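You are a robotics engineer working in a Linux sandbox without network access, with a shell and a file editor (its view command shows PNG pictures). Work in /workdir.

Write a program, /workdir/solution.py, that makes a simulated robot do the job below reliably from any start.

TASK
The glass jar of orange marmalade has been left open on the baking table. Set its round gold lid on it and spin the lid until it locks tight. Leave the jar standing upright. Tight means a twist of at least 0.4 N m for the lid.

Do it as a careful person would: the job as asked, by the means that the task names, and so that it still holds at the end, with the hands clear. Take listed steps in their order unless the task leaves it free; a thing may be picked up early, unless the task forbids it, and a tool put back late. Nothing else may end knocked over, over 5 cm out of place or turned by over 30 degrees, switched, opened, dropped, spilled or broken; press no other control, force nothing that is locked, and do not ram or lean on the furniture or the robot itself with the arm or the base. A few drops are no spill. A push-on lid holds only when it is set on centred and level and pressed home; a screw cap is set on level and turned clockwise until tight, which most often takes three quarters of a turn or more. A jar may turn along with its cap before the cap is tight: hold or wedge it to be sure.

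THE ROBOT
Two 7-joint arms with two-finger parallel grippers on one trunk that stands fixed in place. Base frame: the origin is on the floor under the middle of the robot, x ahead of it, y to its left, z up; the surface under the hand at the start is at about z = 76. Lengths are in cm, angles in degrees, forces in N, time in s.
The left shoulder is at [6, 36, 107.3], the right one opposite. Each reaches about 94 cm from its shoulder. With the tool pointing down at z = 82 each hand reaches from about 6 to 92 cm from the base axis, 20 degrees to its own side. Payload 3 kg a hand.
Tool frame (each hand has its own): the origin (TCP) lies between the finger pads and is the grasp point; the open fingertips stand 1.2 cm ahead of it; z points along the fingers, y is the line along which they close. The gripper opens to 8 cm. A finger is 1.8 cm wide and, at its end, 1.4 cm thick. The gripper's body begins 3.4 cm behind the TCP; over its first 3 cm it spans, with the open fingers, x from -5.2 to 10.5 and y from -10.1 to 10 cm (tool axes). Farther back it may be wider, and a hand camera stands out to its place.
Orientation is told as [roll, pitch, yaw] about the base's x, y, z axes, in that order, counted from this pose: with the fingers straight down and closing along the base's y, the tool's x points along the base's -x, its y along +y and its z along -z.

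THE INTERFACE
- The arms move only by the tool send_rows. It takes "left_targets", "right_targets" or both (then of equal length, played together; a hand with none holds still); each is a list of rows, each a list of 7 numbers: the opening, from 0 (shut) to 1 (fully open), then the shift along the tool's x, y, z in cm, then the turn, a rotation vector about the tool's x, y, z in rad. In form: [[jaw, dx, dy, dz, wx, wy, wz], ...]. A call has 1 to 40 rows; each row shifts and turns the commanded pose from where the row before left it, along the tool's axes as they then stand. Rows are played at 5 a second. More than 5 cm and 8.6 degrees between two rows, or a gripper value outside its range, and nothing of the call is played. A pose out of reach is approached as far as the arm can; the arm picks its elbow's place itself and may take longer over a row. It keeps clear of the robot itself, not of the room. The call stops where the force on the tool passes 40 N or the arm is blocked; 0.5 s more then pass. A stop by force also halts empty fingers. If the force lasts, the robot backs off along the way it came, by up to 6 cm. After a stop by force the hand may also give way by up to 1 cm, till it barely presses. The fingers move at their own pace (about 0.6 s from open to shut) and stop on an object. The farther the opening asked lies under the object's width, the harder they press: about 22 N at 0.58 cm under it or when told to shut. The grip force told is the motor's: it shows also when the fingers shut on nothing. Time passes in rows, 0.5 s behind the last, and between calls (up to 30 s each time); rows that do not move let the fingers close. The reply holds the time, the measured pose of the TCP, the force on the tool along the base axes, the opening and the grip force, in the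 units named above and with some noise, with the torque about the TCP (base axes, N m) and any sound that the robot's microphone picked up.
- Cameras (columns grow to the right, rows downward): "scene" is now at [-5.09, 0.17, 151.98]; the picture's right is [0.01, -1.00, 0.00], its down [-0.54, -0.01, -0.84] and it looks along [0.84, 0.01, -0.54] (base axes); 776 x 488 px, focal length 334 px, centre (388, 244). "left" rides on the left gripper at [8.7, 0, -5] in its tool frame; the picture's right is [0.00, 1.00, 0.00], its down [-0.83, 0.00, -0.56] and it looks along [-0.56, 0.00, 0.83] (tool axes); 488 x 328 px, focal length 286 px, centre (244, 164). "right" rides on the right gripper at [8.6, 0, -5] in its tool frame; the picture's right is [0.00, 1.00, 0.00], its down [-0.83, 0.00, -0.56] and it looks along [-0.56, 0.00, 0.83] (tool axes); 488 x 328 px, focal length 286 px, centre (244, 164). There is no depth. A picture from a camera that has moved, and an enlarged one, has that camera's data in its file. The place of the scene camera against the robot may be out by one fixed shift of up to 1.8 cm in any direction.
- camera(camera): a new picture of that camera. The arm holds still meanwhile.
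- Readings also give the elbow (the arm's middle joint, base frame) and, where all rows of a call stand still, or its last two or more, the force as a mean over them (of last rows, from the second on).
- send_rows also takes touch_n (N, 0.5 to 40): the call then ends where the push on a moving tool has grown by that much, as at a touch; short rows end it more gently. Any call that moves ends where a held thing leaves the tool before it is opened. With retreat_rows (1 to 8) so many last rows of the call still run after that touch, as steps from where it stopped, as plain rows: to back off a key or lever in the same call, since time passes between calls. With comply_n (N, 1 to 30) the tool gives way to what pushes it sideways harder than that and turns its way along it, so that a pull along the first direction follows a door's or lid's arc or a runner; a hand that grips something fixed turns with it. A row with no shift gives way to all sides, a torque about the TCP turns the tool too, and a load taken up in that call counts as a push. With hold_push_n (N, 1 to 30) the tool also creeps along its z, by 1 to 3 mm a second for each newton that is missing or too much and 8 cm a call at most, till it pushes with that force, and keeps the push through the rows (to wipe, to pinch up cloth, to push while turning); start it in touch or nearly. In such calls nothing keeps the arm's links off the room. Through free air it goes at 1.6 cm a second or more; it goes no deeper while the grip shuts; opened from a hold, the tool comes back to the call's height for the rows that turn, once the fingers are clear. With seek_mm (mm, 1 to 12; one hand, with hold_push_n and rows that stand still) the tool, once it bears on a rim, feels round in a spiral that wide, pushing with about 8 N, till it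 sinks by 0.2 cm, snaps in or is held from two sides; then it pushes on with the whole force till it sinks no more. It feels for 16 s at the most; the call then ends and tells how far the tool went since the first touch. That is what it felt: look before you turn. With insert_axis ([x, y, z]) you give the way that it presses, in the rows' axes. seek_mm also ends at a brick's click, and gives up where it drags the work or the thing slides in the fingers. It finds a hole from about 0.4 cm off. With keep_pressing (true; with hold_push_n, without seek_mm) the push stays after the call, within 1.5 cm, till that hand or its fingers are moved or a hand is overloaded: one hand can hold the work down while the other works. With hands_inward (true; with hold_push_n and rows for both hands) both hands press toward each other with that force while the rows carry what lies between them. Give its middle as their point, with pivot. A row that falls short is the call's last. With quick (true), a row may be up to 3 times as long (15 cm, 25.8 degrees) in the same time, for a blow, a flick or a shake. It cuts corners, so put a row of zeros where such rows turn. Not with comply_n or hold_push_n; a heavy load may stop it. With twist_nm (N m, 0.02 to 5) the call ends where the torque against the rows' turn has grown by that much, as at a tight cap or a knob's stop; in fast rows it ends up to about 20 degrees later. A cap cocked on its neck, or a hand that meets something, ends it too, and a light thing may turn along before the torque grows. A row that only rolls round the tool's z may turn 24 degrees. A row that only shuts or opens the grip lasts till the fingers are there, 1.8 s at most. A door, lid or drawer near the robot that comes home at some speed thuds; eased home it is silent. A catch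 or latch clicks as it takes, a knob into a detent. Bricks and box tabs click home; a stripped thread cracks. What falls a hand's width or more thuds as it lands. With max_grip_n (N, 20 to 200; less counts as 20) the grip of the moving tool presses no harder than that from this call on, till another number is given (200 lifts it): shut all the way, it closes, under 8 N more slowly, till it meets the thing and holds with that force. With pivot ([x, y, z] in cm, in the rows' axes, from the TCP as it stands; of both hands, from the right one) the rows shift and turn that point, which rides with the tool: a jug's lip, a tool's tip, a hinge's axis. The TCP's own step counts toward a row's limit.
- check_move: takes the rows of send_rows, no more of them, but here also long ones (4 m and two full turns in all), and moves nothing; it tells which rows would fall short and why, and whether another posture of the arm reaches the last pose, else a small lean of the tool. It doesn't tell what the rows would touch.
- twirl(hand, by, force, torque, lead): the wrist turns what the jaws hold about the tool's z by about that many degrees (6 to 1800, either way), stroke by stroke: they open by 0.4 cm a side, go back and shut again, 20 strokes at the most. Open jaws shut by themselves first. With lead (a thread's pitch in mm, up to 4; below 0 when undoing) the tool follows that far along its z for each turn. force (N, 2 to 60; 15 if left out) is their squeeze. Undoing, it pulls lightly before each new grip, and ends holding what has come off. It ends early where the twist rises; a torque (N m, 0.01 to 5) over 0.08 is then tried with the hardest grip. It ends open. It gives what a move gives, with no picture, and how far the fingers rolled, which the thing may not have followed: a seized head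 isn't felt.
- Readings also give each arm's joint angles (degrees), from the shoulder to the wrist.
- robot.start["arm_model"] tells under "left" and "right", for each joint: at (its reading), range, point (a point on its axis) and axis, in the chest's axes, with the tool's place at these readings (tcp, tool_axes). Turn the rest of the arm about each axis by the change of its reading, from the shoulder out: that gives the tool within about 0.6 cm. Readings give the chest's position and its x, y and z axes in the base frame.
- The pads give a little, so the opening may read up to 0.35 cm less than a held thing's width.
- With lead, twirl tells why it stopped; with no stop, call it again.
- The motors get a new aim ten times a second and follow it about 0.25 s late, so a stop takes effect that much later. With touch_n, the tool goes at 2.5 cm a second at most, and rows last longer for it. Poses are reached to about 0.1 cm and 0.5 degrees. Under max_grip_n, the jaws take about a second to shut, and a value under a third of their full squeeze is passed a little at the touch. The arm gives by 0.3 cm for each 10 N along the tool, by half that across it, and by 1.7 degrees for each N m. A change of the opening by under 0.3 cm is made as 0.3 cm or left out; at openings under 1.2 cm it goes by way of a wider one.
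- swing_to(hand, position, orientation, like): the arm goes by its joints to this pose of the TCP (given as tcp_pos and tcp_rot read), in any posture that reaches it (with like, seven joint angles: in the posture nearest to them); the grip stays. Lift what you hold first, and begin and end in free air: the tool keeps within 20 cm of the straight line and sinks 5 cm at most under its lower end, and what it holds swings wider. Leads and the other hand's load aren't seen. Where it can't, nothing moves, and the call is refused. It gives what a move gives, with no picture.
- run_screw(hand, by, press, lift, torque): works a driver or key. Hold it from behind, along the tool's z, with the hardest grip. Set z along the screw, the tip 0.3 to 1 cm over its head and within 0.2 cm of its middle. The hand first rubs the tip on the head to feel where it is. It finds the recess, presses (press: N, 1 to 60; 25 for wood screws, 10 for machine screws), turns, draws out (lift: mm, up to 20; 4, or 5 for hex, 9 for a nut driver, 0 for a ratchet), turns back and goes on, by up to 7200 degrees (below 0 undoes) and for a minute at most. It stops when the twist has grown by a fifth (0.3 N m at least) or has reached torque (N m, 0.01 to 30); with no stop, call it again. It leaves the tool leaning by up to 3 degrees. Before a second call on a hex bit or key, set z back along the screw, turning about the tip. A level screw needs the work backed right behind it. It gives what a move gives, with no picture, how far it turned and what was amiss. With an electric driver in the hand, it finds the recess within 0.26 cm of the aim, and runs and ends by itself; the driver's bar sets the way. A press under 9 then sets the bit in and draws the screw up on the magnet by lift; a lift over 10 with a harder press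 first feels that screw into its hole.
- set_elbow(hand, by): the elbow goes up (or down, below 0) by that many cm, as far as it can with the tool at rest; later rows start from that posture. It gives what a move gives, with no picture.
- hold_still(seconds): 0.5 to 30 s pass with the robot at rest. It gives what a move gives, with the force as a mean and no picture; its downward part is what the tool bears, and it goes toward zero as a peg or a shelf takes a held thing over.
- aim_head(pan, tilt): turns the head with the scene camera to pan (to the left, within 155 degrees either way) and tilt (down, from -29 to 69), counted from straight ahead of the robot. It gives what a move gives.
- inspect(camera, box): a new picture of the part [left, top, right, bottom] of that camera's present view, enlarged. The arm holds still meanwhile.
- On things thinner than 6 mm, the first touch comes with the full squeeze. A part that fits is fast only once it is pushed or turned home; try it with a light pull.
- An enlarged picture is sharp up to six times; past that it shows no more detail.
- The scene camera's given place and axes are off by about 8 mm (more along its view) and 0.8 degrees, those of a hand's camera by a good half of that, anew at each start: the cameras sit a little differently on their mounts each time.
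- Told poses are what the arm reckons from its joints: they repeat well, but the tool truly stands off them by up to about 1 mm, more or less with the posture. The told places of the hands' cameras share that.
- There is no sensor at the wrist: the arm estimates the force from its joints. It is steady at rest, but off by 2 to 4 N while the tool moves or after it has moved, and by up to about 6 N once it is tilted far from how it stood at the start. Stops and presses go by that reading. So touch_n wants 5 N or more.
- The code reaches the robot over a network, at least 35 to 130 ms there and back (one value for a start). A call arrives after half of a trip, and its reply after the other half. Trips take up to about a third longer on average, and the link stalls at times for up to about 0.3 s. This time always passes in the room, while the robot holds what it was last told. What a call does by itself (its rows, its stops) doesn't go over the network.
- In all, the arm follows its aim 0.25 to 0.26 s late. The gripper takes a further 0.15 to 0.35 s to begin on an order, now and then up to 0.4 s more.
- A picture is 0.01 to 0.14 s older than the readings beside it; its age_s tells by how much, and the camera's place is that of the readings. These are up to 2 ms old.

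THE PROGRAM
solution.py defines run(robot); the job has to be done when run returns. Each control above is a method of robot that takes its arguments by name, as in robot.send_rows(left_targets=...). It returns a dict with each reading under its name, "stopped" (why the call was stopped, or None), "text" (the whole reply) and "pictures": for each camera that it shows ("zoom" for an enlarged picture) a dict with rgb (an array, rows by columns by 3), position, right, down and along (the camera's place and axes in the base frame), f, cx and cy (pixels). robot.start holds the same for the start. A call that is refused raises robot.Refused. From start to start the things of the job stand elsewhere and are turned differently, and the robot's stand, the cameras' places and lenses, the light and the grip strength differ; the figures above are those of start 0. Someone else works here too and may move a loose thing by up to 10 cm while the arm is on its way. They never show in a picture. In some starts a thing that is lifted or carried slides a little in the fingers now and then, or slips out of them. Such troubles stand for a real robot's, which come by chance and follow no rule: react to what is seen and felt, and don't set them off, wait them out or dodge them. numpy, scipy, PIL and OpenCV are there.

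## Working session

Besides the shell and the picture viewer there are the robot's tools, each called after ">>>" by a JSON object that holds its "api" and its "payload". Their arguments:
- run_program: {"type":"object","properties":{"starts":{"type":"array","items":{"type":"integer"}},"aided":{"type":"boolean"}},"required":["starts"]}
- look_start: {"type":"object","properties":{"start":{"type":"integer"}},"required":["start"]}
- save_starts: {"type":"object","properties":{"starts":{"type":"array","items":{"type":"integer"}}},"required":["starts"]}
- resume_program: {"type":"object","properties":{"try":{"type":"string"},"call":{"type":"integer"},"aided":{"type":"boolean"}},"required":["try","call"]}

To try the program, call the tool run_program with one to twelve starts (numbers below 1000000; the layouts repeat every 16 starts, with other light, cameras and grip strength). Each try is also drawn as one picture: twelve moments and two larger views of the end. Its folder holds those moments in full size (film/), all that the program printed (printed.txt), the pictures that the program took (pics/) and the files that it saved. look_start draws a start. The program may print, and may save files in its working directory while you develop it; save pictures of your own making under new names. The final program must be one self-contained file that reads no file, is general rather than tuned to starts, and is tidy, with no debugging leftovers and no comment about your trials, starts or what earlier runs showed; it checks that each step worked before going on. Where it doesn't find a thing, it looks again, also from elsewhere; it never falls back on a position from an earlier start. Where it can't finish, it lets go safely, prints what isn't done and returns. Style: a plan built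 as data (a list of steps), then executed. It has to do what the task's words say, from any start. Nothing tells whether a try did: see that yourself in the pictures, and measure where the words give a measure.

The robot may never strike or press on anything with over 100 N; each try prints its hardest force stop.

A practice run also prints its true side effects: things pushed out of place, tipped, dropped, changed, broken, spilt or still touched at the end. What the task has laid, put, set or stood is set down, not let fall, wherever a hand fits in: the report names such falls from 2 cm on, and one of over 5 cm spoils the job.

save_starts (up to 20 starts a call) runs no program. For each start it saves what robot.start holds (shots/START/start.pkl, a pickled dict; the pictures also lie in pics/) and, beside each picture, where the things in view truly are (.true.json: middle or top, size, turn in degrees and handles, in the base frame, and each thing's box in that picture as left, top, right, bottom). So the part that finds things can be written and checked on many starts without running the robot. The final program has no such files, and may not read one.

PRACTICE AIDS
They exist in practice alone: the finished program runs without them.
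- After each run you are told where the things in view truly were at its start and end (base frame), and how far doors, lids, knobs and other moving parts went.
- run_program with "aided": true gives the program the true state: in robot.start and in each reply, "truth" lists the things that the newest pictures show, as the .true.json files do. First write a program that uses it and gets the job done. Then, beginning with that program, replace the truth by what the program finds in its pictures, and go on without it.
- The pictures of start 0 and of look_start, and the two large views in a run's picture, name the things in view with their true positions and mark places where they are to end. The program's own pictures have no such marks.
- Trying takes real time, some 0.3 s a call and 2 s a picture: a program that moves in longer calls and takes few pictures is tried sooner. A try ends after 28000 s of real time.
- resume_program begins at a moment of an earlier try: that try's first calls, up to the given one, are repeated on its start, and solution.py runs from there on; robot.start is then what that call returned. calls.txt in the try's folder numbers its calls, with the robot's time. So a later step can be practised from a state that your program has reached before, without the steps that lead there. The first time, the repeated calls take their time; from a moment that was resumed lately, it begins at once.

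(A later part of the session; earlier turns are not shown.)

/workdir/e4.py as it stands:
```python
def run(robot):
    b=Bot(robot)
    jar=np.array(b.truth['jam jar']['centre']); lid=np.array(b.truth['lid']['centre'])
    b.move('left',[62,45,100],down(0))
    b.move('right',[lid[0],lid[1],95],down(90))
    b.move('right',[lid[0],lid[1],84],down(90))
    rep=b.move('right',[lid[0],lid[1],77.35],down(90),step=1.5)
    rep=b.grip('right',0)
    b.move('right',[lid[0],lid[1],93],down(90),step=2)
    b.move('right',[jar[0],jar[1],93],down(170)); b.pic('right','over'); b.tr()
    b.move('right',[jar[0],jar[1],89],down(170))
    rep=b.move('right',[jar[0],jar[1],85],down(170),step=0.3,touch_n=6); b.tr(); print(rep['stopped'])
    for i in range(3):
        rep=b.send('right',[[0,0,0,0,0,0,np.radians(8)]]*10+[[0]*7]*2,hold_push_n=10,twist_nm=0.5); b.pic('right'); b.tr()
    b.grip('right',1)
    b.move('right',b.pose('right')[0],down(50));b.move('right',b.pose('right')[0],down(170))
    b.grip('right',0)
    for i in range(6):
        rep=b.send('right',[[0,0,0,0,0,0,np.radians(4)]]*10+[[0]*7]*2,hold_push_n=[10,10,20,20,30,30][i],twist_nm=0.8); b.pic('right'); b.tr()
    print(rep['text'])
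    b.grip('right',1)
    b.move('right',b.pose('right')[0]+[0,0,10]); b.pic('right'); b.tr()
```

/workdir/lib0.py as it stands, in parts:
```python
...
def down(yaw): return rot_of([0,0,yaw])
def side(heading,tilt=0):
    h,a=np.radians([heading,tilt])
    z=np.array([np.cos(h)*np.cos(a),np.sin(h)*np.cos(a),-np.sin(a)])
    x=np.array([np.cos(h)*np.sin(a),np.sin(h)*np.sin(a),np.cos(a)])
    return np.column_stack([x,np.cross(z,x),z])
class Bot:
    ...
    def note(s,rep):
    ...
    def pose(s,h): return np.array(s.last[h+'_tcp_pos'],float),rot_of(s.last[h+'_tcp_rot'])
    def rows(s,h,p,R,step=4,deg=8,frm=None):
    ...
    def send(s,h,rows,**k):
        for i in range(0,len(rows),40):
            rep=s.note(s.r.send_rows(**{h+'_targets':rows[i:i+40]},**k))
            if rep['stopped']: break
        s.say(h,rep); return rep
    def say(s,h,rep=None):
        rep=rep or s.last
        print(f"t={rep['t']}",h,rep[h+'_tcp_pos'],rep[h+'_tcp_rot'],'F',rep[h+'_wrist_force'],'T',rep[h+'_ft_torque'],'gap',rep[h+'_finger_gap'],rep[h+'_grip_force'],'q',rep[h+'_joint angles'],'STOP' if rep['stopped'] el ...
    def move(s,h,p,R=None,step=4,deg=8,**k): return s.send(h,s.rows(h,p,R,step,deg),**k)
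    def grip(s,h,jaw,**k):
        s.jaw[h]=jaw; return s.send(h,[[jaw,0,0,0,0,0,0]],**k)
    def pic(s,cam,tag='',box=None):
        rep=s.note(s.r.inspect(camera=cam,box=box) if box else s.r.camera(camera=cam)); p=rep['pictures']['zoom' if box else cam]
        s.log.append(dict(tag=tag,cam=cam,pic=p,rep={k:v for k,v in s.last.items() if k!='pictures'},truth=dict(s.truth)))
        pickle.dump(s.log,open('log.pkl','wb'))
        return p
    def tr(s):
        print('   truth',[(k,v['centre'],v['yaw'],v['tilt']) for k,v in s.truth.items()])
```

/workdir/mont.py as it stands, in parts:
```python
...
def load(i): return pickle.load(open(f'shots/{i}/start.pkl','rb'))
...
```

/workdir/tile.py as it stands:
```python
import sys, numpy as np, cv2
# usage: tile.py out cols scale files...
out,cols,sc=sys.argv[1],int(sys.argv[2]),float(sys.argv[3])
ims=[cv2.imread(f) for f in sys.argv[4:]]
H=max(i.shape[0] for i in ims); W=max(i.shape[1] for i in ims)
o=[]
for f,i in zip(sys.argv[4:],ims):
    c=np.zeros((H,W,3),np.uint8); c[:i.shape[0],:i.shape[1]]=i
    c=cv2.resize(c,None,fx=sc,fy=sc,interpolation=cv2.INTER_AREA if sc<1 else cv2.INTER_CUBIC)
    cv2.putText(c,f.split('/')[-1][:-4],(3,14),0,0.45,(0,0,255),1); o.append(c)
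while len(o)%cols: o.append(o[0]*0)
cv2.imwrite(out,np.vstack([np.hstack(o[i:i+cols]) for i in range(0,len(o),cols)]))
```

```bash
cd /workdir; grep -E "^t=|short|reach|truth|stopped|sound" $(ls -d runs/* | tail -1)/printed.txt | sed -E 's/ q \[[^]]*\]//' | cut -c1-260 | tail -n +6
```

```text
t=11.4 right [73.09, -8.01, 92.96] [0.1, 0.0, 89.8] F [0.1, -0.7, -0.4] T [0.08, 0.08, 0.01] gap 0.0 17.1  
t=14.2 right [60.94, -6.09, 93.02] [0.3, 0.2, 170.0] F [1.6, -0.8, 1.0] T [0.08, 0.16, -0.01] gap 0.0 17.3  
   truth [('jam jar', [59.7, -5.8, 81.1], 0.0, 0), ('lid', [73.0, -8.0, 76.7], -90.0, 0)]
t=15.4 right [61.02, -6.09, 88.96] [-0.2, 0.0, 170.3] F [0.3, -0.2, 0.8] T [-0.02, -0.01, 0.22] gap 0.0 17.1  
t=17.4 right [60.99, -6.06, 87.54] [-0.2, 0.0, 169.8] F [1.0, -0.2, 2.8] T [-0.06, 0.06, 0.13] gap 0.0 17.2 STOP stopped in row 7 (right hand): the force on the tool changed by as much as was asked; the commanded pose now lies on the row's line, as far along a
   truth [('jam jar', [59.7, -5.8, 81.1], 0.0, 0), ('lid', [73.0, -8.0, 76.7], -90.0, 0)]
stopped in row 7 (right hand): the force on the tool changed by as much as was asked; the commanded pose now lies on the row's line, as far along as the tool got
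t=20.3 right [61.23, -6.03, 87.52] [-0.3, -0.3, 90.0] F [3.0, 2.0, 8.4] T [-0.06, -0.05, -0.01] gap 0.0 17.3  
   truth [('jam jar', [59.5, -6.1, 81.1], -10.0, 0), ('lid', [73.0, -8.0, 76.7], -90.0, 0)]
t=23.4 right [61.3, -6.17, 87.56] [0.2, -0.3, 9.7] F [2.6, -0.6, 10.7] T [0.1, -0.08, 0.03] gap 0.0 17.2  
   truth [('jam jar', [58.9, -6.2, 81.1], -24.0, 0), ('lid', [73.0, -8.0, 76.7], -90.0, 0)]
t=26.4 right [61.22, -6.22, 87.54] [0.1, 0.1, -70.2] F [2.1, -2.9, 10.8] T [-0.16, 0.06, 0.0] gap 0.0 17.2  
   truth [('jam jar', [58.2, -5.6, 81.1], -34.0, 0), ('lid', [73.0, -8.0, 76.7], -90.0, 0)]
t=28.5 right [61.23, -6.24, 87.57] [0.1, 0.0, -70.1] F [1.2, -0.2, 0.3] T [-0.14, -0.02, -0.04] gap 8.0 0.0  
t=32.3 right [60.94, -6.14, 87.09] [0.2, -0.1, 50.4] F [0.9, -0.3, 0.2] T [0.04, -0.05, 0.08] gap 8.0 0.0  
t=35.9 right [60.98, -6.14, 87.08] [0.1, 0.1, 169.7] F [-0.8, -0.2, 0.8] T [-0.09, -0.18, -0.08] gap 8.0 0.0  
t=37.7 right [60.98, -6.15, 87.07] [0.1, 0.0, 169.6] F [-0.9, -0.3, 0.9] T [-0.09, -0.19, -0.07] gap 0.0 16.7  
t=40.7 right [61.02, -6.1, 84.49] [0.1, -0.3, 129.7] F [0.7, 0.4, 0.9] T [0.06, -0.02, 0.13] gap 0.0 16.8  
   truth [('jam jar', [59.4, -14.1, 81.1], 10.0, 0), ('lid', [73.0, -8.0, 76.7], -90.0, 0)]
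t=43.7 right [61.0, -6.07, 81.81] [0.0, -0.1, 89.6] F [0.9, -0.2, 2.4] T [0.04, -0.05, 0.04] gap 0.0 17.1  
   truth [('jam jar', [59.4, -14.1, 81.1], 10.0, 0), ('lid', [73.0, -8.0, 76.7], -90.0, 0)]
t=47.2 right [61.22, -6.0, 78.63] [-0.2, 1.9, 49.9] F [3.7, 2.0, 17.5] T [-0.89, 0.77, 0.26] gap 0.0 17.1  
   truth [('jam jar', [56.5, -13.4, 81.6], -15.0, 13), ('lid', [73.0, -8.0, 76.7], -90.0, 0)]
t=50.3 right [61.03, -6.01, 77.25] [0.1, 0.0, 10.0] F [-6.9, -1.4, 20.5] T [-0.19, -0.04, 0.11] gap 0.0 17.4  
   truth [('jam jar', [54.0, -20.9, 4.4], 108.0, 107), ('lid', [73.0, -8.0, 76.7], -90.0, 0)]
t=53.4 right [61.42, -6.22, 77.24] [0.2, -0.1, -30.4] F [-0.5, -7.0, 31.6] T [-0.26, 0.12, 0.19] gap 0.0 17.4  
   truth [('jam jar', [64.7, -15.7, 3.6], 36.0, 90), ('lid', [73.0, -8.0, 76.7], -90.0, 0)]
t=55.1 right [61.49, -6.36, 77.25] [0.1, 0.0, -46.8] F [0.4, 0.6, 1.6] T [-0.16, 0.06, 0.06] gap 0.0 0.1 STOP stopped in row 6 (right hand): the force on the tool passed its limit at 40 N (the readings are from after the stop); the commanded pose is now the me
   truth [('jam jar', [62.0, -17.4, 3.6], -148.0, 90), ('lid', [73.0, -8.0, 76.7], -90.0, 0)]
stopped in row 6 (right hand): the force on the tool passed its limit at 40 N (the readings are from after the stop); the commanded pose is now the measured one
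t=56.8 right [61.54, -6.32, 77.24] [0.0, 0.0, -46.9] F [0.3, 1.6, 3.1] T [-0.06, -0.02, 0.13] gap 8.0 0.0  
t=58.0 right [61.52, -6.34, 87.21] [0.0, 0.0, -46.9] F [-0.6, -0.1, 1.0] T [0.03, -0.12, -0.02] gap 8.0 0.0  
   truth [('jam jar', [62.8, -16.9, 3.6], -148.0, 90), ('lid', [73.0, -8.0, 76.7], -90.0, 0)]
```

```bash
cd /workdir; grep -E "^t=" runs/005_start0/printed.txt | sed -E 's/ q \[[^]]*\]//' | cut -c1-260 | head -6
```

```text
t=2.2 left [61.99, 44.97, 100.06] [-0.1, 0.0, -0.2] F [0.1, 0.0, -1.0] T [0.39, -0.14, -0.2] gap 8.0 0.0  
t=5.3 right [73.0, -7.97, 94.95] [0.1, -0.1, 90.0] F [0.4, -0.5, 0.1] T [0.09, -0.2, 0.23] gap 8.0 0.0  
t=6.5 right [73.05, -8.01, 84.04] [0.0, -0.2, 89.9] F [-0.2, -0.1, 1.0] T [-0.06, -0.17, 0.04] gap 8.0 0.0  
t=8.0 right [73.24, -7.95, 81.52] [3.8, -0.9, 90.3] F [0.6, -1.4, 0.0] T [0.17, -0.1, -0.03] gap 8.0 0.0 STOP stopped in row 5 (right hand): the force on the tool passed its limit at 40 N (the readings are from after the stop); the commanded pose is now the me
t=9.6 right [73.21, -7.98, 81.55] [3.2, -1.1, 90.3] F [0.6, 0.3, 0.2] T [-0.09, -0.04, -0.06] gap 0.0 17.6  
t=11.4 right [73.09, -8.01, 92.96] [0.1, 0.0, 89.8] F [0.1, -0.7, -0.4] T [0.08, 0.08, 0.01] gap 0.0 17.1  
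```

```bash
cd /workdir; python3 - <<'E'
s=open('lib0.py').read()
s=s.replace("def move(s,h,p,R=None,step=4,deg=8,**k): return s.send(h,s.rows(h,p,R,step,deg),**k)",
"""def move(s,h,p,R=None,step=4,deg=8,soft=False,**k):
        rep=s.send(h,s.rows(h,p,R,step,deg),**k)
        bad=[l for l in rep['text'].split('\\n') if 'reach' in l or 'clear' in l or 'sound' in l]
        if bad: print('   !!',bad)
        if not k and not soft: assert not rep['stopped'] and np.linalg.norm(s.pose(h)[0]-p)<0.6, rep['text']
        return rep""")
s=s.replace(",'q',rep[h+'_joint angles'],'STOP' if rep['stopped'] else '',rep['stopped'] or '')",",'q7',rep[h+'_joint angles'][6],'STOP' if rep['stopped'] else '',(rep['stopped'] or '')[:150])")
open('lib0.py','w').write(s)
s=open('e4.py').read()
s=s.replace("down(90)","down(171)").replace("    rep=b.grip('right',0)\n","    rep=b.grip('right',0); assert rep['right_finger_gap']>5.5\n")
open('e4.py','w').write(s)
E
cat lib0.py e4.py > solution.py
cat > last.sh <<'E'
d=$(ls -d runs/* | tail -1); echo $d; grep -E "^t=|!!|truth|sound|Error|^#" $d/printed.txt | cut -c1-${2:-250} | tail -n +${1:-1}
E
```

```text
(no output)
```

>>> {"api": "run_program", "payload": {"starts": [0], "aided": true}}

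```text
start 0: the program crashed; ended at 61 s after 34 calls; force stops 0; side effects: none; picture: runs/006_start0/film.png
truly, at the start (base frame, cm): jam jar middle [61.0, -6.1, 81.1], turned 2.0 degrees; lid middle [73.0, -8.0, 76.7], turned -90.0 degrees; dough ball middle [95.0, 13.4, 77.4]; dough ball middle [96.2, 9.0, 77.3]; dough ball middle [91.4, -5.3, 77.3]; dough ball middle [96.1, 3.9, 77.4]; tray of dough balls middle [96.6, 2.5, 77.4], turned -87.0 degrees; dough ball middle [96.1, -0.5, 77.2]; dough ball middle [99.9, 13.3, 77.4]; dough ball middle [99.7, 9.4, 77.2]; dough ball middle [100.2, 5.3, 77.3]; dough ball middle [96.1, -5.6, 77.4]; dough ball middle [93.2, -10.6, 77.3]
truly, at the end (base frame, cm): jam jar middle [61.2, -5.9, 81.1], turned 138.0 degrees; lid middle [61.2, -5.9, 86.0], turned 155.0 degrees; dough ball middle [91.4, -5.3, 77.3]; dough ball middle [93.2, -10.6, 77.3]; dough ball middle [96.1, -5.6, 77.4]; dough ball middle [96.1, -0.5, 77.2]; dough ball middle [96.1, 3.9, 77.4]; tray of dough balls middle [96.6, 2.5, 77.4], turned -87.0 degrees; dough ball middle [96.2, 9.0, 77.3]; spare baking tray middle [97.5, 49.0, 77.4], turned -92.0 degrees; dough ball middle [95.0, 13.4, 77.4]; dough ball middle [100.4, -5.2, 77.2]; dough ball middle [100.7, -0.3, 77.3]; dough ball middle [100.2, 5.3, 77.3]; dough ball middle [102.0, -9.9, 77.3]
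cp_pos: [61.91, 45.04, 100.05]
left_tcp_rot: [0.0, -0.1, -0.1]
left_wrist_force: [0.2, 1.9, -0.5]
left_mean force: [0.37, 1.84, -0.51]
left_ft_torque: [-0.01, -0.04, -0.18]
left_finger_gap: 8.0
left_grip_force: 0.1
left_joint angles: [-2.4, 7.7, -6.9, 119.8, 1.2, 52.5, -10.1]
left_elbow: [18.3, 37.52, 137.5]
right_tcp_pos: [61.36, -6.08, 85.85]
right_tcp_rot: [0.1, 0.5, -69.6]
right_wrist_force: [0.0, -2.0, 30.9]
right_mean force: [-0.6, -2.45, 31.55]
right_ft_torque: [-0.16, 0.21, 0.27]
right_finger_gap: 6.02
right_grip_force: 21.2
right_joint angles: [45.3, 31.6, -17.9, 109.3, 15.0, 41.2, 88.2]
right_elbow: [24.21, -21.3, 130.09]
right joints allow a turn about the tool's z of: [50.0, -340.0]
chest position: [-0.06, 0.01, 107.28]
chest axes: [[1.0, 0.0, 0.0006], [0.0, 1.0, 0.0], [-0.0006, 0.0, 1.0]]
head pan, tilt: [0.8, 32.8]
t=59.6 right [61.31, -6.11, 85.81] [0.0, 0.6, -69.7] F [1.2, -0.4, 1.9] T [0.06, 0.0, 0.07] gap 8.0 0.1 q7 88.3  
t=60.8 right [60.95, -6.1, 94.39] [0.1, 0.6, -69.7] F [1.0, 1.0, 1.2] T [-0.23, 0.09, 0.06] gap 8.0 0.0 q7 91.2  
Traceback (most recent call last):
  File "solution.py", line 83, in run
    b.move('right',b.pose('right')[0]+[0,0,10]); b.pic('right'); b.tr()
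    ~~~~~~^^^^^^^^^^^^^^^^^^^^^^^^^^^^^^^^^^^^^
  File "solution.py", line 51, in move
    if not k and not soft: assert not rep['stopped'] and np.linalg.norm(s.pose(h)[0]-p)<0.6, rep['text']
                                  ^^^^^^^^^^^^^^^^^^^^^^^^^^^^^^^^^^^^^^^^^^^^^^^^^^^^^^^^^
AssertionError: t: 60.8
left_tcp_pos: [61.98, 45.03, 100.01]
left_tcp_rot: [0.0, 0.0, -0.1]
left_wrist_force: [0.3, 1.1, -0.9]
left_ft_torque: [0.06, -0.07, -0.16]
left_finger_gap: 8.0
left_grip_force: 0.0
left_joint angles: [-2.4, 7.7, -6.9, 119.8, 1.2, 52.5, -10.1]
left_elbow: [18.3, 37.52, 137.5]
right_tcp_pos: [60.95, -6.1, 94.39]
right_tcp_rot: [0.1, 0.6, -69.7]
right_wrist_force: [1.0, 1.0, 1.2]
right_ft_torque: [-0.23, 0.09, 0.06]
right_finger_gap: 8.0
right_grip_force: 0.0
right_joint angles: [47.1, 22.6, -20.1, 109.1, 10.7, 49.9, 91.2]
right_elbow: [21.22, -23.8, 133.5]
right joints allow a turn about the tool's z of: [30.0, -340.0]
chest position: [0.02, -0.0, 107.3]
chest axes: [[1.0, 0.0, -0.0001], [0.0, 1.0, 0.0], [0.0001, 0.0, 1.0]]
head pan, tilt: [0.8, 32.8]
```

```bash
cd /workdir; sh last.sh 4 | head -28
```

```text
runs/006_start0
t=10.1 right [73.03, -7.95, 77.42] [-0.1, 0.3, 170.6] F [0.5, 0.4, 1.0] T [-0.01, -0.04, 0.09] gap 8.0 0.0 q7 -137.4  
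t=11.8 right [73.04, -7.96, 77.42] [-0.1, 0.3, 170.6] F [0.7, 0.3, 1.0] T [0.0, -0.03, 0.09] gap 5.98 22.3 q7 -137.4  
t=14.0 right [73.07, -8.03, 92.98] [0.0, -0.3, 171.1] F [1.1, -0.3, -0.1] T [0.0, 0.08, 0.03] gap 5.98 22.5 q7 -139.8  
t=15.5 right [60.99, -6.06, 93.04] [0.3, -0.1, 170.0] F [0.7, -0.5, 0.3] T [0.01, 0.01, 0.23] gap 5.98 22.2 q7 -132.8  
   truth [('jam jar', [61.0, -6.1, 81.1], 2.0, 0), ('lid', [61.0, -6.0, 92.3], -90.0, 0)]
t=16.6 right [61.0, -6.03, 89.06] [-0.2, 0.3, 170.0] F [1.7, 0.2, 1.8] T [-0.03, 0.07, 0.1] gap 5.98 21.9 q7 -131.4  
t=18.9 right [61.0, -6.18, 86.94] [-0.1, 0.2, 170.0] F [1.3, -0.4, 1.0] T [0.1, 0.11, -0.03] gap 5.98 22.0 q7 -130.7 STOP stopped in row 9 (right hand): the force on the tool changed by as much as was asked; the commanded pose now lies on the row's l
   truth [('jam jar', [61.0, -6.1, 81.1], 2.0, 0), ('lid', [61.0, -6.1, 86.2], -90.0, 0)]
t=22.3 right [61.12, -6.16, 86.86] [-0.1, -0.1, 90.0] F [-1.2, -3.7, 10.6] T [0.07, 0.04, 0.06] gap 5.98 22.5 q7 -57.5  
   truth [('jam jar', [61.1, -6.1, 81.2], -4.0, 0), ('lid', [61.1, -6.1, 86.2], -170.0, 0)]
t=25.4 right [61.11, -6.15, 86.77] [0.2, -0.4, 9.9] F [-1.0, 0.4, 7.8] T [-0.11, -0.23, 0.03] gap 5.98 22.0 q7 16.1  
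   truth [('jam jar', [61.0, -6.1, 81.1], -10.0, 0), ('lid', [61.0, -6.1, 86.1], 110.0, 0)]
t=28.4 right [61.14, -6.1, 86.7] [0.8, -0.1, -69.7] F [2.0, 0.4, 9.7] T [0.08, -0.15, 0.12] gap 5.98 21.6 q7 89.0  
   truth [('jam jar', [61.1, -6.0, 81.1], -13.0, 0), ('lid', [61.1, -6.0, 86.0], 31.0, 0)]
t=30.1 right [61.13, -6.1, 86.7] [0.8, -0.1, -69.7] F [0.1, -0.6, 1.4] T [0.12, -0.03, 0.13] gap 7.97 0.0 q7 89.1  
t=33.7 right [61.02, -6.15, 86.21] [0.2, 0.6, 49.7] F [0.6, 0.1, 0.6] T [0.04, 0.06, -0.07] gap 7.97 0.1 q7 -19.3  
t=37.5 right [60.97, -6.2, 86.18] [-0.1, 0.0, 170.4] F [0.8, 0.6, 1.0] T [-0.06, -0.01, -0.07] gap 7.97 0.0 q7 -129.4  
t=39.4 right [60.97, -6.17, 86.17] [-0.3, 0.0, 170.2] F [0.9, 0.0, 0.9] T [0.01, -0.04, -0.05] gap 6.05 22.1 q7 -129.5  
t=42.3 right [61.13, -6.07, 86.12] [-0.3, -0.2, 130.2] F [2.9, 0.5, 8.3] T [0.07, -0.1, 0.01] gap 6.05 22.3 q7 -93.0  
   truth [('jam jar', [61.2, -6.2, 81.2], -31.0, 0), ('lid', [61.2, -6.2, 86.0], -9.0, 0)]
t=45.4 right [61.09, -6.16, 86.11] [0.0, -0.4, 90.3] F [0.0, 0.3, 9.9] T [-0.02, -0.29, 0.0] gap 6.05 22.2 q7 -56.9  
   truth [('jam jar', [61.0, -6.3, 81.1], -71.0, 0), ('lid', [61.0, -6.3, 86.0], -48.0, 0)]
t=48.5 right [61.31, -6.02, 85.84] [0.1, -0.7, 50.3] F [2.3, 0.2, 18.9] T [-0.24, 0.06, 0.24] gap 6.05 21.2 q7 -20.4  
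   truth [('jam jar', [61.1, -6.1, 81.1], -106.0, 0), ('lid', [61.1, -6.1, 86.0], -86.0, 0)]
t=51.5 right [61.32, -6.05, 85.83] [0.1, -0.5, 10.4] F [2.4, -0.2, 20.8] T [-0.22, -0.1, 0.17] gap 6.02 21.5 q7 16.2  
   truth [('jam jar', [61.1, -6.0, 81.1], -144.0, 0), ('lid', [61.1, -6.0, 86.0], -125.0, 0)]
t=54.6 right [61.41, -6.13, 85.85] [0.1, -0.2, -29.6] F [1.3, -3.8, 30.0] T [-0.3, 0.09, 0.28] gap 6.02 21.4 q7 52.4  
```

```bash
cd /workdir; cat > kin.py <<'E'
import pickle, numpy as np
from lib0 import *
from scipy.optimize import least_squares
S=pickle.load(open('shots/0/start.pkl','rb')); M=S['arm_model']; C=np.array([0,0,107.3])
def fk(h,q):
    m=M[h]; R=np.eye(3); t=np.zeros(3); pts=[];axs=[]
    for i in range(7):
        p=np.array(m['point'][i]); a=np.array(m['axis'][i]); a=a/np.linalg.norm(a)
        pts.append(R@p+t+C); axs.append(R@a)
        Q=Rot.from_rotvec(a*np.radians(q[i]-m['at'][i])).as_matrix()
        t=R@(p-Q@p)+t; R=R@Q
    return R@np.array(m['tcp'])+t+C, R@np.array(m['tool_axes']).T, pts, axs
def track(h,q,p,R,n=20):
    p0,Ra,_,_=fk(h,q); w=Rot.from_matrix(Ra.T@R).as_rotvec(); q=np.array(q,float); rg=np.array(M[h]['range'])
    for k in range(1,n+1):
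        pk=p0+(np.array(p)-p0)*k/n; Rk=Ra@Rot.from_rotvec(w*k/n).as_matrix()
        for it in range(6):
            pp,RR,pts,axs=fk(h,q)
            e=np.r_[pk-pp,30*Rot.from_matrix(Rk@RR.T).as_rotvec()]
            J=np.array([np.r_[np.cross(a,pp-c),30*a] for c,a in zip(pts,axs)]).T
            q=np.clip(q+np.degrees(J.T@np.linalg.solve(J@J.T+np.eye(6),e)),rg[:,0],rg[:,1])
    return q,np.linalg.norm(e)
if __name__=='__main__':
    np.set_printoptions(precision=0,suppress=True,linewidth=200)
    for hd in (-90,-70,-50,-30):
        q0,_=track('left',M['left']['at'],[62,35,100],side(hd))
        for xy in ((55,10),(61,-6),(73,-1),(60,27),(79,32),(66,5)):
            q,_=track('left',q0,[*xy,95],side(hd)); q,e=track('left',q,[*xy,81.6],side(hd))
            p,R,pts,axs=fk('left',q)
            print(hd,xy,q,round(e,1),'elbow',pts[3],'wrist',pts[4],'ax6',np.round(axs[5]*10))
E
python3 kin.py
```

```text
-90 (55, 10) [ -4.  44.  11. 119.  91.  82.  16.] 0.0 elbow [ 34.  36. 124.] wrist [53. 31. 90.] ax6 [-10.  -0.  -3.]
-90 (61, -6) [  9.  55.  16.  98. 101.  70.  24.] 0.0 elbow [ 36.  29. 119.] wrist [57. 15. 90.] ax6 [-9. -0. -4.]
-90 (73, -1) [ 6. 68. 13. 73. 91. 74. 39.] 0.0 elbow [ 38.  31. 112.] wrist [67. 20. 88.] ax6 [-8. -0. -6.]
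-90 (60, 27) [-16.  49.   3. 108.  76.  93.  23.] 0.0 elbow [ 34.  44. 122.] wrist [57. 48. 90.] ax6 [-9. -0. -4.]
-90 (79, 32) [-16.  82.   4.  45.  78. 100.  53.] 0.0 elbow [ 37.  44. 103.] wrist [72. 53. 87.] ax6 [-6. -0. -8.]
-90 (66, 5) [ 1. 56. 12. 95. 92. 78. 28.] 0.0 elbow [ 37.  34. 118.] wrist [62. 26. 89.] ax6 [-9. -0. -5.]
-70 (55, 10) [ -3.  40.  12. 130. 115.  78.   6.] 0.0 elbow [ 33.  36. 126.] wrist [47. 29. 90.] ax6 [-9. -3. -1.]
-70 (61, -6) [ 10.  50.  18. 108. 127.  65.   9.] 0.0 elbow [ 34.  28. 122.] wrist [53. 13. 90.] ax6 [-9. -3. -2.]
-70 (73, -1) [  8.  60.  14.  87. 115.  63.  24.] 0.0 elbow [ 37.  30. 116.] wrist [63. 17. 90.] ax6 [-9. -3. -4.]
-70 (60, 27) [-15.  43.   3. 122.  96.  86.  15.] 0.0 elbow [ 33.  43. 125.] wrist [51. 46. 90.] ax6 [-9. -3. -3.]
-70 (79, 32) [-14.  64.   3.  77.  94.  84.  38.] 0.0 elbow [ 37.  44. 114.] wrist [67. 50. 89.] ax6 [-7. -3. -6.]
-70 (66, 5) [  2.  50.  13. 108. 115.  70.  16.] 0.0 elbow [ 35.  33. 122.] wrist [57. 24. 90.] ax6 [-9. -3. -3.]
-50 (55, 10) [  1.  38.  13. 138. 141.  81.  -3.] 0.0 elbow [ 32.  34. 127.] wrist [42. 26. 90.] ax6 [-8. -6.  1.]
-50 (61, -6) [ 14.  48.  19. 114. 155.  67.  -4.] 0.0 elbow [ 33.  27. 123.] wrist [48. 10. 90.] ax6 [-8. -6.  1.]
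-50 (73, -1) [ 11.  55.  14.  95. 144.  58.   7.] 0.0 elbow [ 36.  28. 119.] wrist [59. 14. 90.] ax6 [-8. -6. -1.]
-50 (60, 27) [-13.  39.   4. 132. 120.  83.   7.] 0.0 elbow [ 32.  41. 127.] wrist [46. 42. 90.] ax6 [-8. -6. -1.]
-50 (79, 32) [-12.  56.   3.  94. 115.  73.  26.] 0.0 elbow [ 36.  42. 118.] wrist [63. 45. 89.] ax6 [-7. -6. -4.]
-50 (66, 5) [  5.  46.  14. 115. 143.  69.   3.] 0.0 elbow [ 34.  32. 123.] wrist [52. 21. 90.] ax6 [-8. -6. -1.]
-30 (55, 10) [ -9.  41.  28. 142. 164.  84. -17.] 0.1 elbow [ 32.  36. 126.] wrist [38. 23. 90.] ax6 [-5. -8.  3.]
-30 (61, -6) [-17.  72.  53. 115. 163.  68. -45.] 0.0 elbow [ 38.  39. 113.] wrist [46. 10. 88.] ax6 [-4. -6.  7.]
-30 (73, -1) [ -4.  61.  35.  98. 164.  57. -22.] 0.0 elbow [ 37.  33. 116.] wrist [57. 12. 90.] ax6 [-5. -8.  4.]
-30 (60, 27) [ -8.  36.   5. 140. 146.  85.  -0.] 0.0 elbow [ 31.  39. 128.] wrist [42. 37. 90.] ax6 [-5. -9.  0.]
-30 (79, 32) [ -8.  51.   4. 103. 141.  67.  14.] 0.0 elbow [ 36.  40. 121.] wrist [60. 41. 90.] ax6 [-5. -8. -2.]
-30 (66, 5) [ -7.  50.  30. 119. 164.  69. -18.] 0.1 elbow [ 35.  35. 122.] wrist [49. 18. 90.] ax6 [-5. -8.  3.]
```

```bash
cd /workdir; cat > e5.py <<'E'
def run(robot):
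    b=Bot(robot)
    jar=np.array(b.truth['jam jar']['centre']); lid=np.array(b.truth['lid']['centre'])
    R=side(-65); z=R[:,2]
    g=np.array([jar[0],jar[1],81.7])-0.6*z
    b.move('right',[62,-30,100],down(0))
    b.move('left',g-14*z+[0,0,16],R)
    b.move('left',g-14*z+[0,0,3],R); b.pic('left','far')
    b.move('left',g-7*z+[0,0,1],R); b.pic('left','near')
    b.move('left',g-6*z,R,touch_n=6)
    b.move('left',g,R,step=1,touch_n=6); b.pic('left','at'); b.tr()
    b.grip('left',0); b.pic('left','held'); b.tr()
    b.move('right',[lid[0],lid[1]-6,98],down(90))
    b.move('right',[lid[0],lid[1],95],down(171))
    b.move('right',[lid[0],lid[1],84],down(171))
    rep=b.move('right',[lid[0],lid[1],77.35],down(171),step=1.5)
    rep=b.grip('right',0); assert rep['right_finger_gap']>5.5
    b.move('right',[lid[0],lid[1],93],down(171),step=2)
    b.move('right',[jar[0],jar[1],93],down(150)); b.pic('right','over'); b.pic('left','over'); b.tr()
    for yaw in (205,175,165,150,135,115,95,80,65,50,25,0,-20,-40,-65):
        out=[]
        for zz in (90,88,87,86.5):
            t=robot.check_move(right_targets=b.rows('right',[jar[0],jar[1],99],down(115+(yaw-115)/2),20,40)+b.rows('right',[jar[0],jar[1],99],down(yaw),20,40,frm=(np.array([jar[0],jar[1],99]),down(115+(yaw-115)/2)))+[[0,0,0,99-zz,0,0,0]])['text']
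            out.append(t[:140])
        print('#',yaw,out[1],'|',out[3])
E
cat lib0.py e5.py > solution.py
```

```text
(no output)
```

>>> {"api": "run_program", "payload": {"starts": [0], "aided": true}}

```text
start 0: the program ran to its end; ended at 32 s after 80 calls; force stops 0; side effects: jam jar is still touched; jam jar/cap is still touched; picture: runs/007_start0/film.png
truly, at the start (base frame, cm): jam jar middle [61.0, -6.1, 81.1], turned 2.0 degrees; lid middle [73.0, -8.0, 76.7], turned -90.0 degrees; dough ball middle [95.0, 13.4, 77.4]; dough ball middle [96.2, 9.0, 77.3]; dough ball middle [91.4, -5.3, 77.3]; dough ball middle [96.1, 3.9, 77.4]; tray of dough balls middle [96.6, 2.5, 77.4], turned -87.0 degrees; dough ball middle [96.1, -0.5, 77.2]; dough ball middle [99.9, 13.3, 77.4]; dough ball middle [99.7, 9.4, 77.2]; dough ball middle [100.2, 5.3, 77.3]; dough ball middle [96.1, -5.6, 77.4]; dough ball middle [93.2, -10.6, 77.3]
truly, at the end (base frame, cm): jam jar middle [61.2, -6.0, 81.1], turned 2.0 degrees; lid middle [61.1, -6.1, 92.4], turned -111.0 degrees; tray of dough balls middle [96.6, 2.5, 77.4], turned -87.0 degrees; dough ball middle [96.2, 9.0, 77.3]; dough ball middle [95.0, 13.4, 77.4]; dough ball middle [99.7, 9.4, 77.2]; dough piece middle [100.1, -22.1, 77.0]; dough ball middle [99.9, 13.3, 77.4]
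2, 0.09] gap 8.0 0.1 q7 18.7  
t=6.5 left [54.8, 7.12, 84.76] [-149.3, 89.9, -34.4] F [-0.7, -0.6, 0.6] T [0.68, 0.26, 0.17] gap 8.0 0.1 q7 5.1  
t=7.6 left [57.81, 0.78, 82.72] [-169.4, 90.0, -54.6] F [-0.3, -0.6, -2.5] T [0.32, 0.12, -0.01] gap 8.0 0.0 q7 4.6  
t=8.9 left [58.16, -0.13, 81.66] [97.1, 90.0, -148.1] F [-0.6, -0.1, -1.5] T [0.35, 0.06, 0.03] gap 8.0 0.1 q7 4.1  
t=11.8 left [60.85, -5.53, 81.66] [57.8, 90.0, 173.2] F [-2.0, 0.1, -1.1] T [0.43, 0.21, -0.09] gap 8.0 0.1 q7 5.0  
   truth [('jam jar', [61.0, -6.1, 81.1], 2.0, 0), ('lid', [73.0, -8.0, 76.7], -90.0, 0)]
t=13.4 left [60.84, -5.54, 81.68] [-51.0, 90.0, 64.5] F [-2.0, 0.3, -1.1] T [0.46, 0.25, -0.11] gap 7.1 22.5 q7 4.9  
   truth [('jam jar', [61.2, -6.0, 81.1], 2.0, 0), ('lid', [73.0, -8.0, 76.7], -90.0, 0)]
t=16.5 right [73.06, -13.98, 98.06] [-0.1, -0.2, 90.2] F [1.1, 0.1, 1.3] T [-0.04, -0.12, 0.0] gap 8.0 0.1 q7 -66.5  
t=19.3 right [73.02, -8.03, 94.9] [0.3, 0.0, 171.2] F [-1.1, -0.6, 0.7] T [0.09, -0.43, 0.09] gap 8.0 0.0 q7 -137.4  
t=20.6 right [72.98, -7.96, 84.02] [0.0, 0.1, 170.6] F [-0.3, 0.9, 2.0] T [-0.07, -0.13, 0.11] gap 8.0 0.1 q7 -134.9  
t=22.2 right [72.95, -8.02, 77.37] [0.0, -0.1, 171.1] F [-0.6, -0.2, 1.5] T [0.06, -0.07, 0.04] gap 8.0 0.0 q7 -134.8  
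t=24.1 right [72.93, -8.02, 77.33] [0.0, -0.1, 171.1] F [-0.2, 0.9, 1.5] T [-0.1, -0.08, 0.1] gap 5.98 21.9 q7 -134.8  
t=26.2 right [73.0, -8.07, 93.06] [0.1, -0.1, 171.1] F [0.8, 0.5, -0.9] T [-0.03, -0.01, -0.06] gap 5.98 22.0 q7 -137.1  
t=27.8 right [61.04, -6.07, 92.96] [-0.1, -0.2, 149.7] F [0.7, -0.2, -0.1] T [0.07, -0.08, 0.11] gap 5.98 21.9 q7 -110.6  
   truth [('jam jar', [61.1, -6.0, 81.1], 2.0, 0), ('lid', [61.1, -6.1, 92.4], -111.0, 0)]
# 205 every row is in reach | every row is in reach
# 175 every row is in reach | every row is in reach
# 165 every row is in reach | every row is in reach
# 150 every row is in reach | every row is in reach
# 135 every row is in reach | every row is in reach
# 115 every row is in reach | every row is in reach
# 95 every row is in reach | every row is in reach
# 80 every row is in reach | every row is in reach
# 65 every row is in reach | every row is in reach
# 50 every row is in reach | every row is in reach
# 25 every row is in reach | every row is in reach
# 0 every row is in reach | every row is in reach
# -20 every row is in reach | every row is in reach
# -40 every row is in reach | every row is in reach
# -65 every row is in reach | every row is in reach
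```

```bash
cd /workdir; sh last.sh 1 330
```

```text
runs/007_start0
t=1.2 right [62.03, -30.02, 99.98] [0.0, 0.1, 0.0] F [1.1, 0.1, 0.7] T [-0.03, 0.0, 0.13] gap 8.0 0.0 q7 6.4  
t=5.2 left [54.85, 7.14, 97.67] [123.4, 90.0, -121.6] F [-0.4, -0.7, 0.8] T [0.79, 0.22, 0.09] gap 8.0 0.1 q7 18.7  
t=6.5 left [54.8, 7.12, 84.76] [-149.3, 89.9, -34.4] F [-0.7, -0.6, 0.6] T [0.68, 0.26, 0.17] gap 8.0 0.1 q7 5.1  
t=7.6 left [57.81, 0.78, 82.72] [-169.4, 90.0, -54.6] F [-0.3, -0.6, -2.5] T [0.32, 0.12, -0.01] gap 8.0 0.0 q7 4.6  
t=8.9 left [58.16, -0.13, 81.66] [97.1, 90.0, -148.1] F [-0.6, -0.1, -1.5] T [0.35, 0.06, 0.03] gap 8.0 0.1 q7 4.1  
t=11.8 left [60.85, -5.53, 81.66] [57.8, 90.0, 173.2] F [-2.0, 0.1, -1.1] T [0.43, 0.21, -0.09] gap 8.0 0.1 q7 5.0  
   truth [('jam jar', [61.0, -6.1, 81.1], 2.0, 0), ('lid', [73.0, -8.0, 76.7], -90.0, 0)]
t=13.4 left [60.84, -5.54, 81.68] [-51.0, 90.0, 64.5] F [-2.0, 0.3, -1.1] T [0.46, 0.25, -0.11] gap 7.1 22.5 q7 4.9  
   truth [('jam jar', [61.2, -6.0, 81.1], 2.0, 0), ('lid', [73.0, -8.0, 76.7], -90.0, 0)]
t=16.5 right [73.06, -13.98, 98.06] [-0.1, -0.2, 90.2] F [1.1, 0.1, 1.3] T [-0.04, -0.12, 0.0] gap 8.0 0.1 q7 -66.5  
t=19.3 right [73.02, -8.03, 94.9] [0.3, 0.0, 171.2] F [-1.1, -0.6, 0.7] T [0.09, -0.43, 0.09] gap 8.0 0.0 q7 -137.4  
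t=20.6 right [72.98, -7.96, 84.02] [0.0, 0.1, 170.6] F [-0.3, 0.9, 2.0] T [-0.07, -0.13, 0.11] gap 8.0 0.1 q7 -134.9  
t=22.2 right [72.95, -8.02, 77.37] [0.0, -0.1, 171.1] F [-0.6, -0.2, 1.5] T [0.06, -0.07, 0.04] gap 8.0 0.0 q7 -134.8  
t=24.1 right [72.93, -8.02, 77.33] [0.0, -0.1, 171.1] F [-0.2, 0.9, 1.5] T [-0.1, -0.08, 0.1] gap 5.98 21.9 q7 -134.8  
t=26.2 right [73.0, -8.07, 93.06] [0.1, -0.1, 171.1] F [0.8, 0.5, -0.9] T [-0.03, -0.01, -0.06] gap 5.98 22.0 q7 -137.1  
t=27.8 right [61.04, -6.07, 92.96] [-0.1, -0.2, 149.7] F [0.7, -0.2, -0.1] T [0.07, -0.08, 0.11] gap 5.98 21.9 q7 -110.6  
   truth [('jam jar', [61.1, -6.0, 81.1], 2.0, 0), ('lid', [61.1, -6.1, 92.4], -111.0, 0)]
# 205 every row is in reach | every row is in reach
# 175 every row is in reach | every row is in reach
# 165 every row is in reach | every row is in reach
# 150 every row is in reach | every row is in reach
# 135 every row is in reach | every row is in reach
# 115 every row is in reach | every row is in reach
# 95 every row is in reach | every row is in reach
# 80 every row is in reach | every row is in reach
# 65 every row is in reach | every row is in reach
# 50 every row is in reach | every row is in reach
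# 25 every row is in reach | every row is in reach
# 0 every row is in reach | every row is in reach
# -20 every row is in reach | every row is in reach
# -40 every row is in reach | every row is in reach
# -65 every row is in reach | every row is in reach
```

```bash
cd /workdir; sed -n 14,22p runs/007_start0/calls.txt; python3 tile.py mine/t.png 3 1 $(ls runs/007_start0/pics/*.png | grep -v 000_ | head -6)
```

```text
14 20.6 s send_rows
15 22.2 s send_rows
16 24.1 s send_rows
17 26.2 s send_rows
18 27.8 s send_rows
19 27.9 s camera
20 27.9 s camera
21 28.1 s check_move
22 28.1 s check_move
```

View /workdir/mine/t.png

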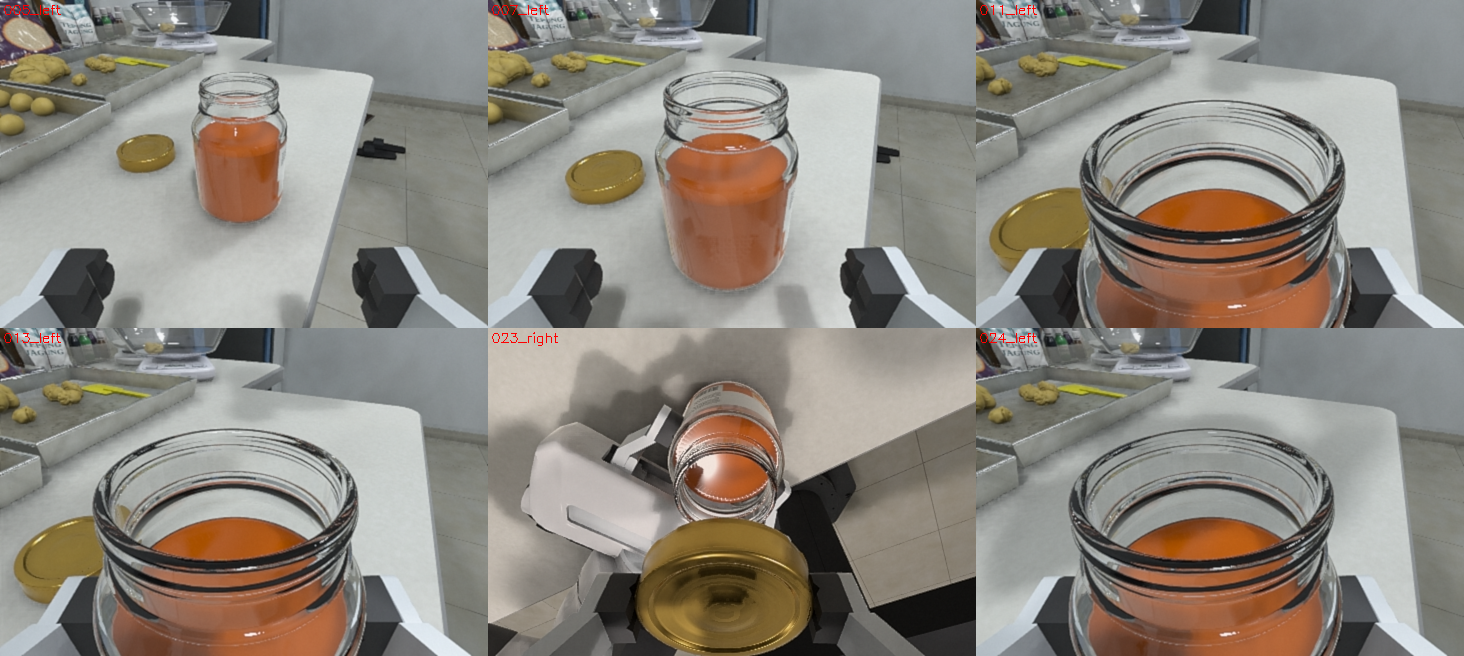

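```bash
cd /workdir; cat > e6.py <<'E'
def run(robot):
    b=Bot(robot); b.jaw={'left':0,'right':0}
    jar=np.array([61.1,-6.02])
    b.move('right',[jar[0],jar[1],93],down(160))
    b.move('right',[jar[0],jar[1],89],down(160),step=1,touch_n=6); b.pic('left');b.pic('right')
    b.move('right',[jar[0],jar[1],88.2],down(160),step=1,touch_n=6); b.pic('left')
    rep=b.move('right',[jar[0],jar[1],85],down(160),step=0.3,touch_n=6); b.pic('left'); b.tr()
    for k in range(4):
        for i in range(3):
            rep=b.send('right',[[0,0,0,0,0,0,np.radians(3)]]*10+[[0]*7]*2,hold_push_n=6,twist_nm=0.7); b.say('left'); b.pic('left'); b.tr()
            if rep['stopped']: break
        if rep['stopped']: break
        b.send('right',[[0.85,0,0,0,0,0,0]]*4+[[0.85,0,0,0,0,0,-np.radians(10)]]*9+[[0.85,0,0,0,0,0,0]]*2+[[0,0,0,0,0,0,0]]*5,hold_push_n=6); b.pic('left'); b.tr()
    print(rep['text'])
    rep=b.note(robot.hold_still(seconds=1)); b.say('right'); b.say('left'); print(rep['text'])
    b.grip('right',1);b.say('left')
    b.move('right',b.pose('right')[0]+[0,0,10],soft=True); b.pic('right'); b.pic('left');b.tr()
E
cat lib0.py e6.py > solution.py
```

```text
(no output)
```

>>> {"api": "resume_program", "payload": {"try": "runs/007_start0", "call": 18, "aided": true}}

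```text
start 0: the program ran to its end; ended at 72 s after 31 calls; force stops 0; side effects: jam jar is still touched; picture: runs/008_start0/film.png
truly, at the start (base frame, cm): jam jar middle [61.0, -6.1, 81.1], turned 2.0 degrees; lid middle [73.0, -8.0, 76.7], turned -90.0 degrees; dough ball middle [95.0, 13.4, 77.4]; dough ball middle [96.2, 9.0, 77.3]; dough ball middle [91.4, -5.3, 77.3]; dough ball middle [96.1, 3.9, 77.4]; tray of dough balls middle [96.6, 2.5, 77.4], turned -87.0 degrees; dough ball middle [96.1, -0.5, 77.2]; dough ball middle [99.9, 13.3, 77.4]; dough ball middle [99.7, 9.4, 77.2]; dough ball middle [100.2, 5.3, 77.3]; dough ball middle [96.1, -5.6, 77.4]; dough ball middle [93.2, -10.6, 77.3]
truly, at the end (base frame, cm): jam jar middle [61.0, -5.9, 81.1], turned 1.0 degrees; lid middle [61.0, -5.9, 86.1], turned 95.0 degrees; dough ball middle [96.1, 3.9, 77.4]; tray of dough balls middle [96.6, 2.5, 77.4], turned -87.0 degrees; dough ball middle [96.2, 9.0, 77.3]; dough ball middle [95.0, 13.4, 77.4]; dough ball middle [100.2, 5.3, 77.3]; dough ball middle [99.7, 9.4, 77.2]; dough piece middle [100.1, -22.1, 77.0]; dough ball middle [99.9, 13.3, 77.4]
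ose is now the measured one
   truth [('jam jar', [61.0, -5.9, 81.1], 1.0, 0), ('lid', [61.0, -5.9, 86.1], 96.0, 0)]
t: 68.2
left_tcp_pos: [60.77, -5.52, 81.66]
left_tcp_rot: [-158.7, 90.0, -44.8]
left_wrist_force: [-2.4, 1.0, -0.4]
left_ft_torque: [0.65, 0.14, -0.05]
left_finger_gap: 7.1
left_grip_force: 21.8
left_joint angles: [9.5, 49.2, 18.8, 110.6, 131.9, 65.0, 6.0]
left_elbow: [34.19, 28.6, 122.01]
right_tcp_pos: [61.08, -5.96, 85.42]
right_tcp_rot: [0.1, -0.1, 135.9]
right_wrist_force: [-0.1, -0.4, 4.3]
right_ft_torque: [0.0, -0.18, 0.01]
right_finger_gap: 6.08
right_grip_force: 18.1
right_joint angles: [4.4, 33.4, 25.5, 109.2, -20.6, 42.0, -94.1]
right_elbow: [29.32, -30.6, 129.59]
right joints allow a turn about the tool's z of: [260.0, -130.0]
chest position: [-0.01, 0.01, 107.31]
chest axes: [[1.0, 0.0, 0.0001], [0.0, 1.0, -0.0001], [-0.0001, 0.0001, 1.0]]
head pan, tilt: [0.8, 32.8]
stopped in row 11 (right hand): the torque grew by the amount asked; the commanded pose is now the measured one
t=69.9 right [61.08, -5.95, 85.42] [0.1, -0.2, 135.7] F [-0.4, -0.2, 4.8] T [-0.01, -0.15, 0.05] gap 6.08 18.2 q7 -93.9  
t=69.9 left [60.77, -5.52, 81.66] [-154.3, 90.0, -40.5] F [-1.0, 0.5, -0.3] T [0.64, 0.1, -0.08] gap 7.1 21.4 q7 6.1  
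t: 69.9
left_tcp_pos: [60.77, -5.52, 81.66]
left_tcp_rot: [-154.3, 90.0, -40.5]
left_wrist_force: [-1.0, 0.5, -0.3]
left_mean force: [-1.18, 0.42, -0.29]
left_ft_torque: [0.64, 0.1, -0.08]
left_finger_gap: 7.1
left_grip_force: 21.4
left_joint angles: [9.5, 49.3, 18.7, 110.5, 131.7, 65.0, 6.1]
left_elbow: [34.19, 28.6, 122.01]
right_tcp_pos: [61.08, -5.95, 85.42]
right_tcp_rot: [0.1, -0.2, 135.7]
right_wrist_force: [-0.4, -0.2, 4.8]
right_mean force: [-0.47, -0.2, 4.92]
right_ft_torque: [-0.01, -0.15, 0.05]
right_finger_gap: 6.08
right_grip_force: 18.2
right_joint angles: [4.4, 33.5, 25.5, 109.2, -20.6, 42.0, -93.9]
right_elbow: [29.32, -30.6, 129.59]
chest position: [-0.01, -0.0, 107.31]
chest axes: [[1.0, 0.0, 0.0001], [0.0, 1.0, 0.0], [-0.0001, 0.0, 1.0]]
head pan, tilt: [0.8, 32.8]
t=71.1 right [61.07, -5.95, 85.41] [0.1, -0.2, 135.2] F [-0.4, -0.3, 1.6] T [0.03, -0.12, 0.0] gap 8.0 0.2 q7 -93.5  
t=71.1 left [60.77, -5.52, 81.66] [-160.0, 90.0, -46.2] F [-1.3, 0.4, -0.3] T [0.67, 0.12, -0.04] gap 7.1 21.5 q7 6.0  
t=72.3 right [61.02, -6.0, 95.37] [0.1, -0.1, 135.2] F [0.7, -0.1, 0.2] T [0.01, 0.04, 0.02] gap 8.0 0.1 q7 -97.3  
   truth [('jam jar', [61.0, -5.9, 81.1], 1.0, 0), ('lid', [61.0, -5.9, 86.1], 95.0, 0)]
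```

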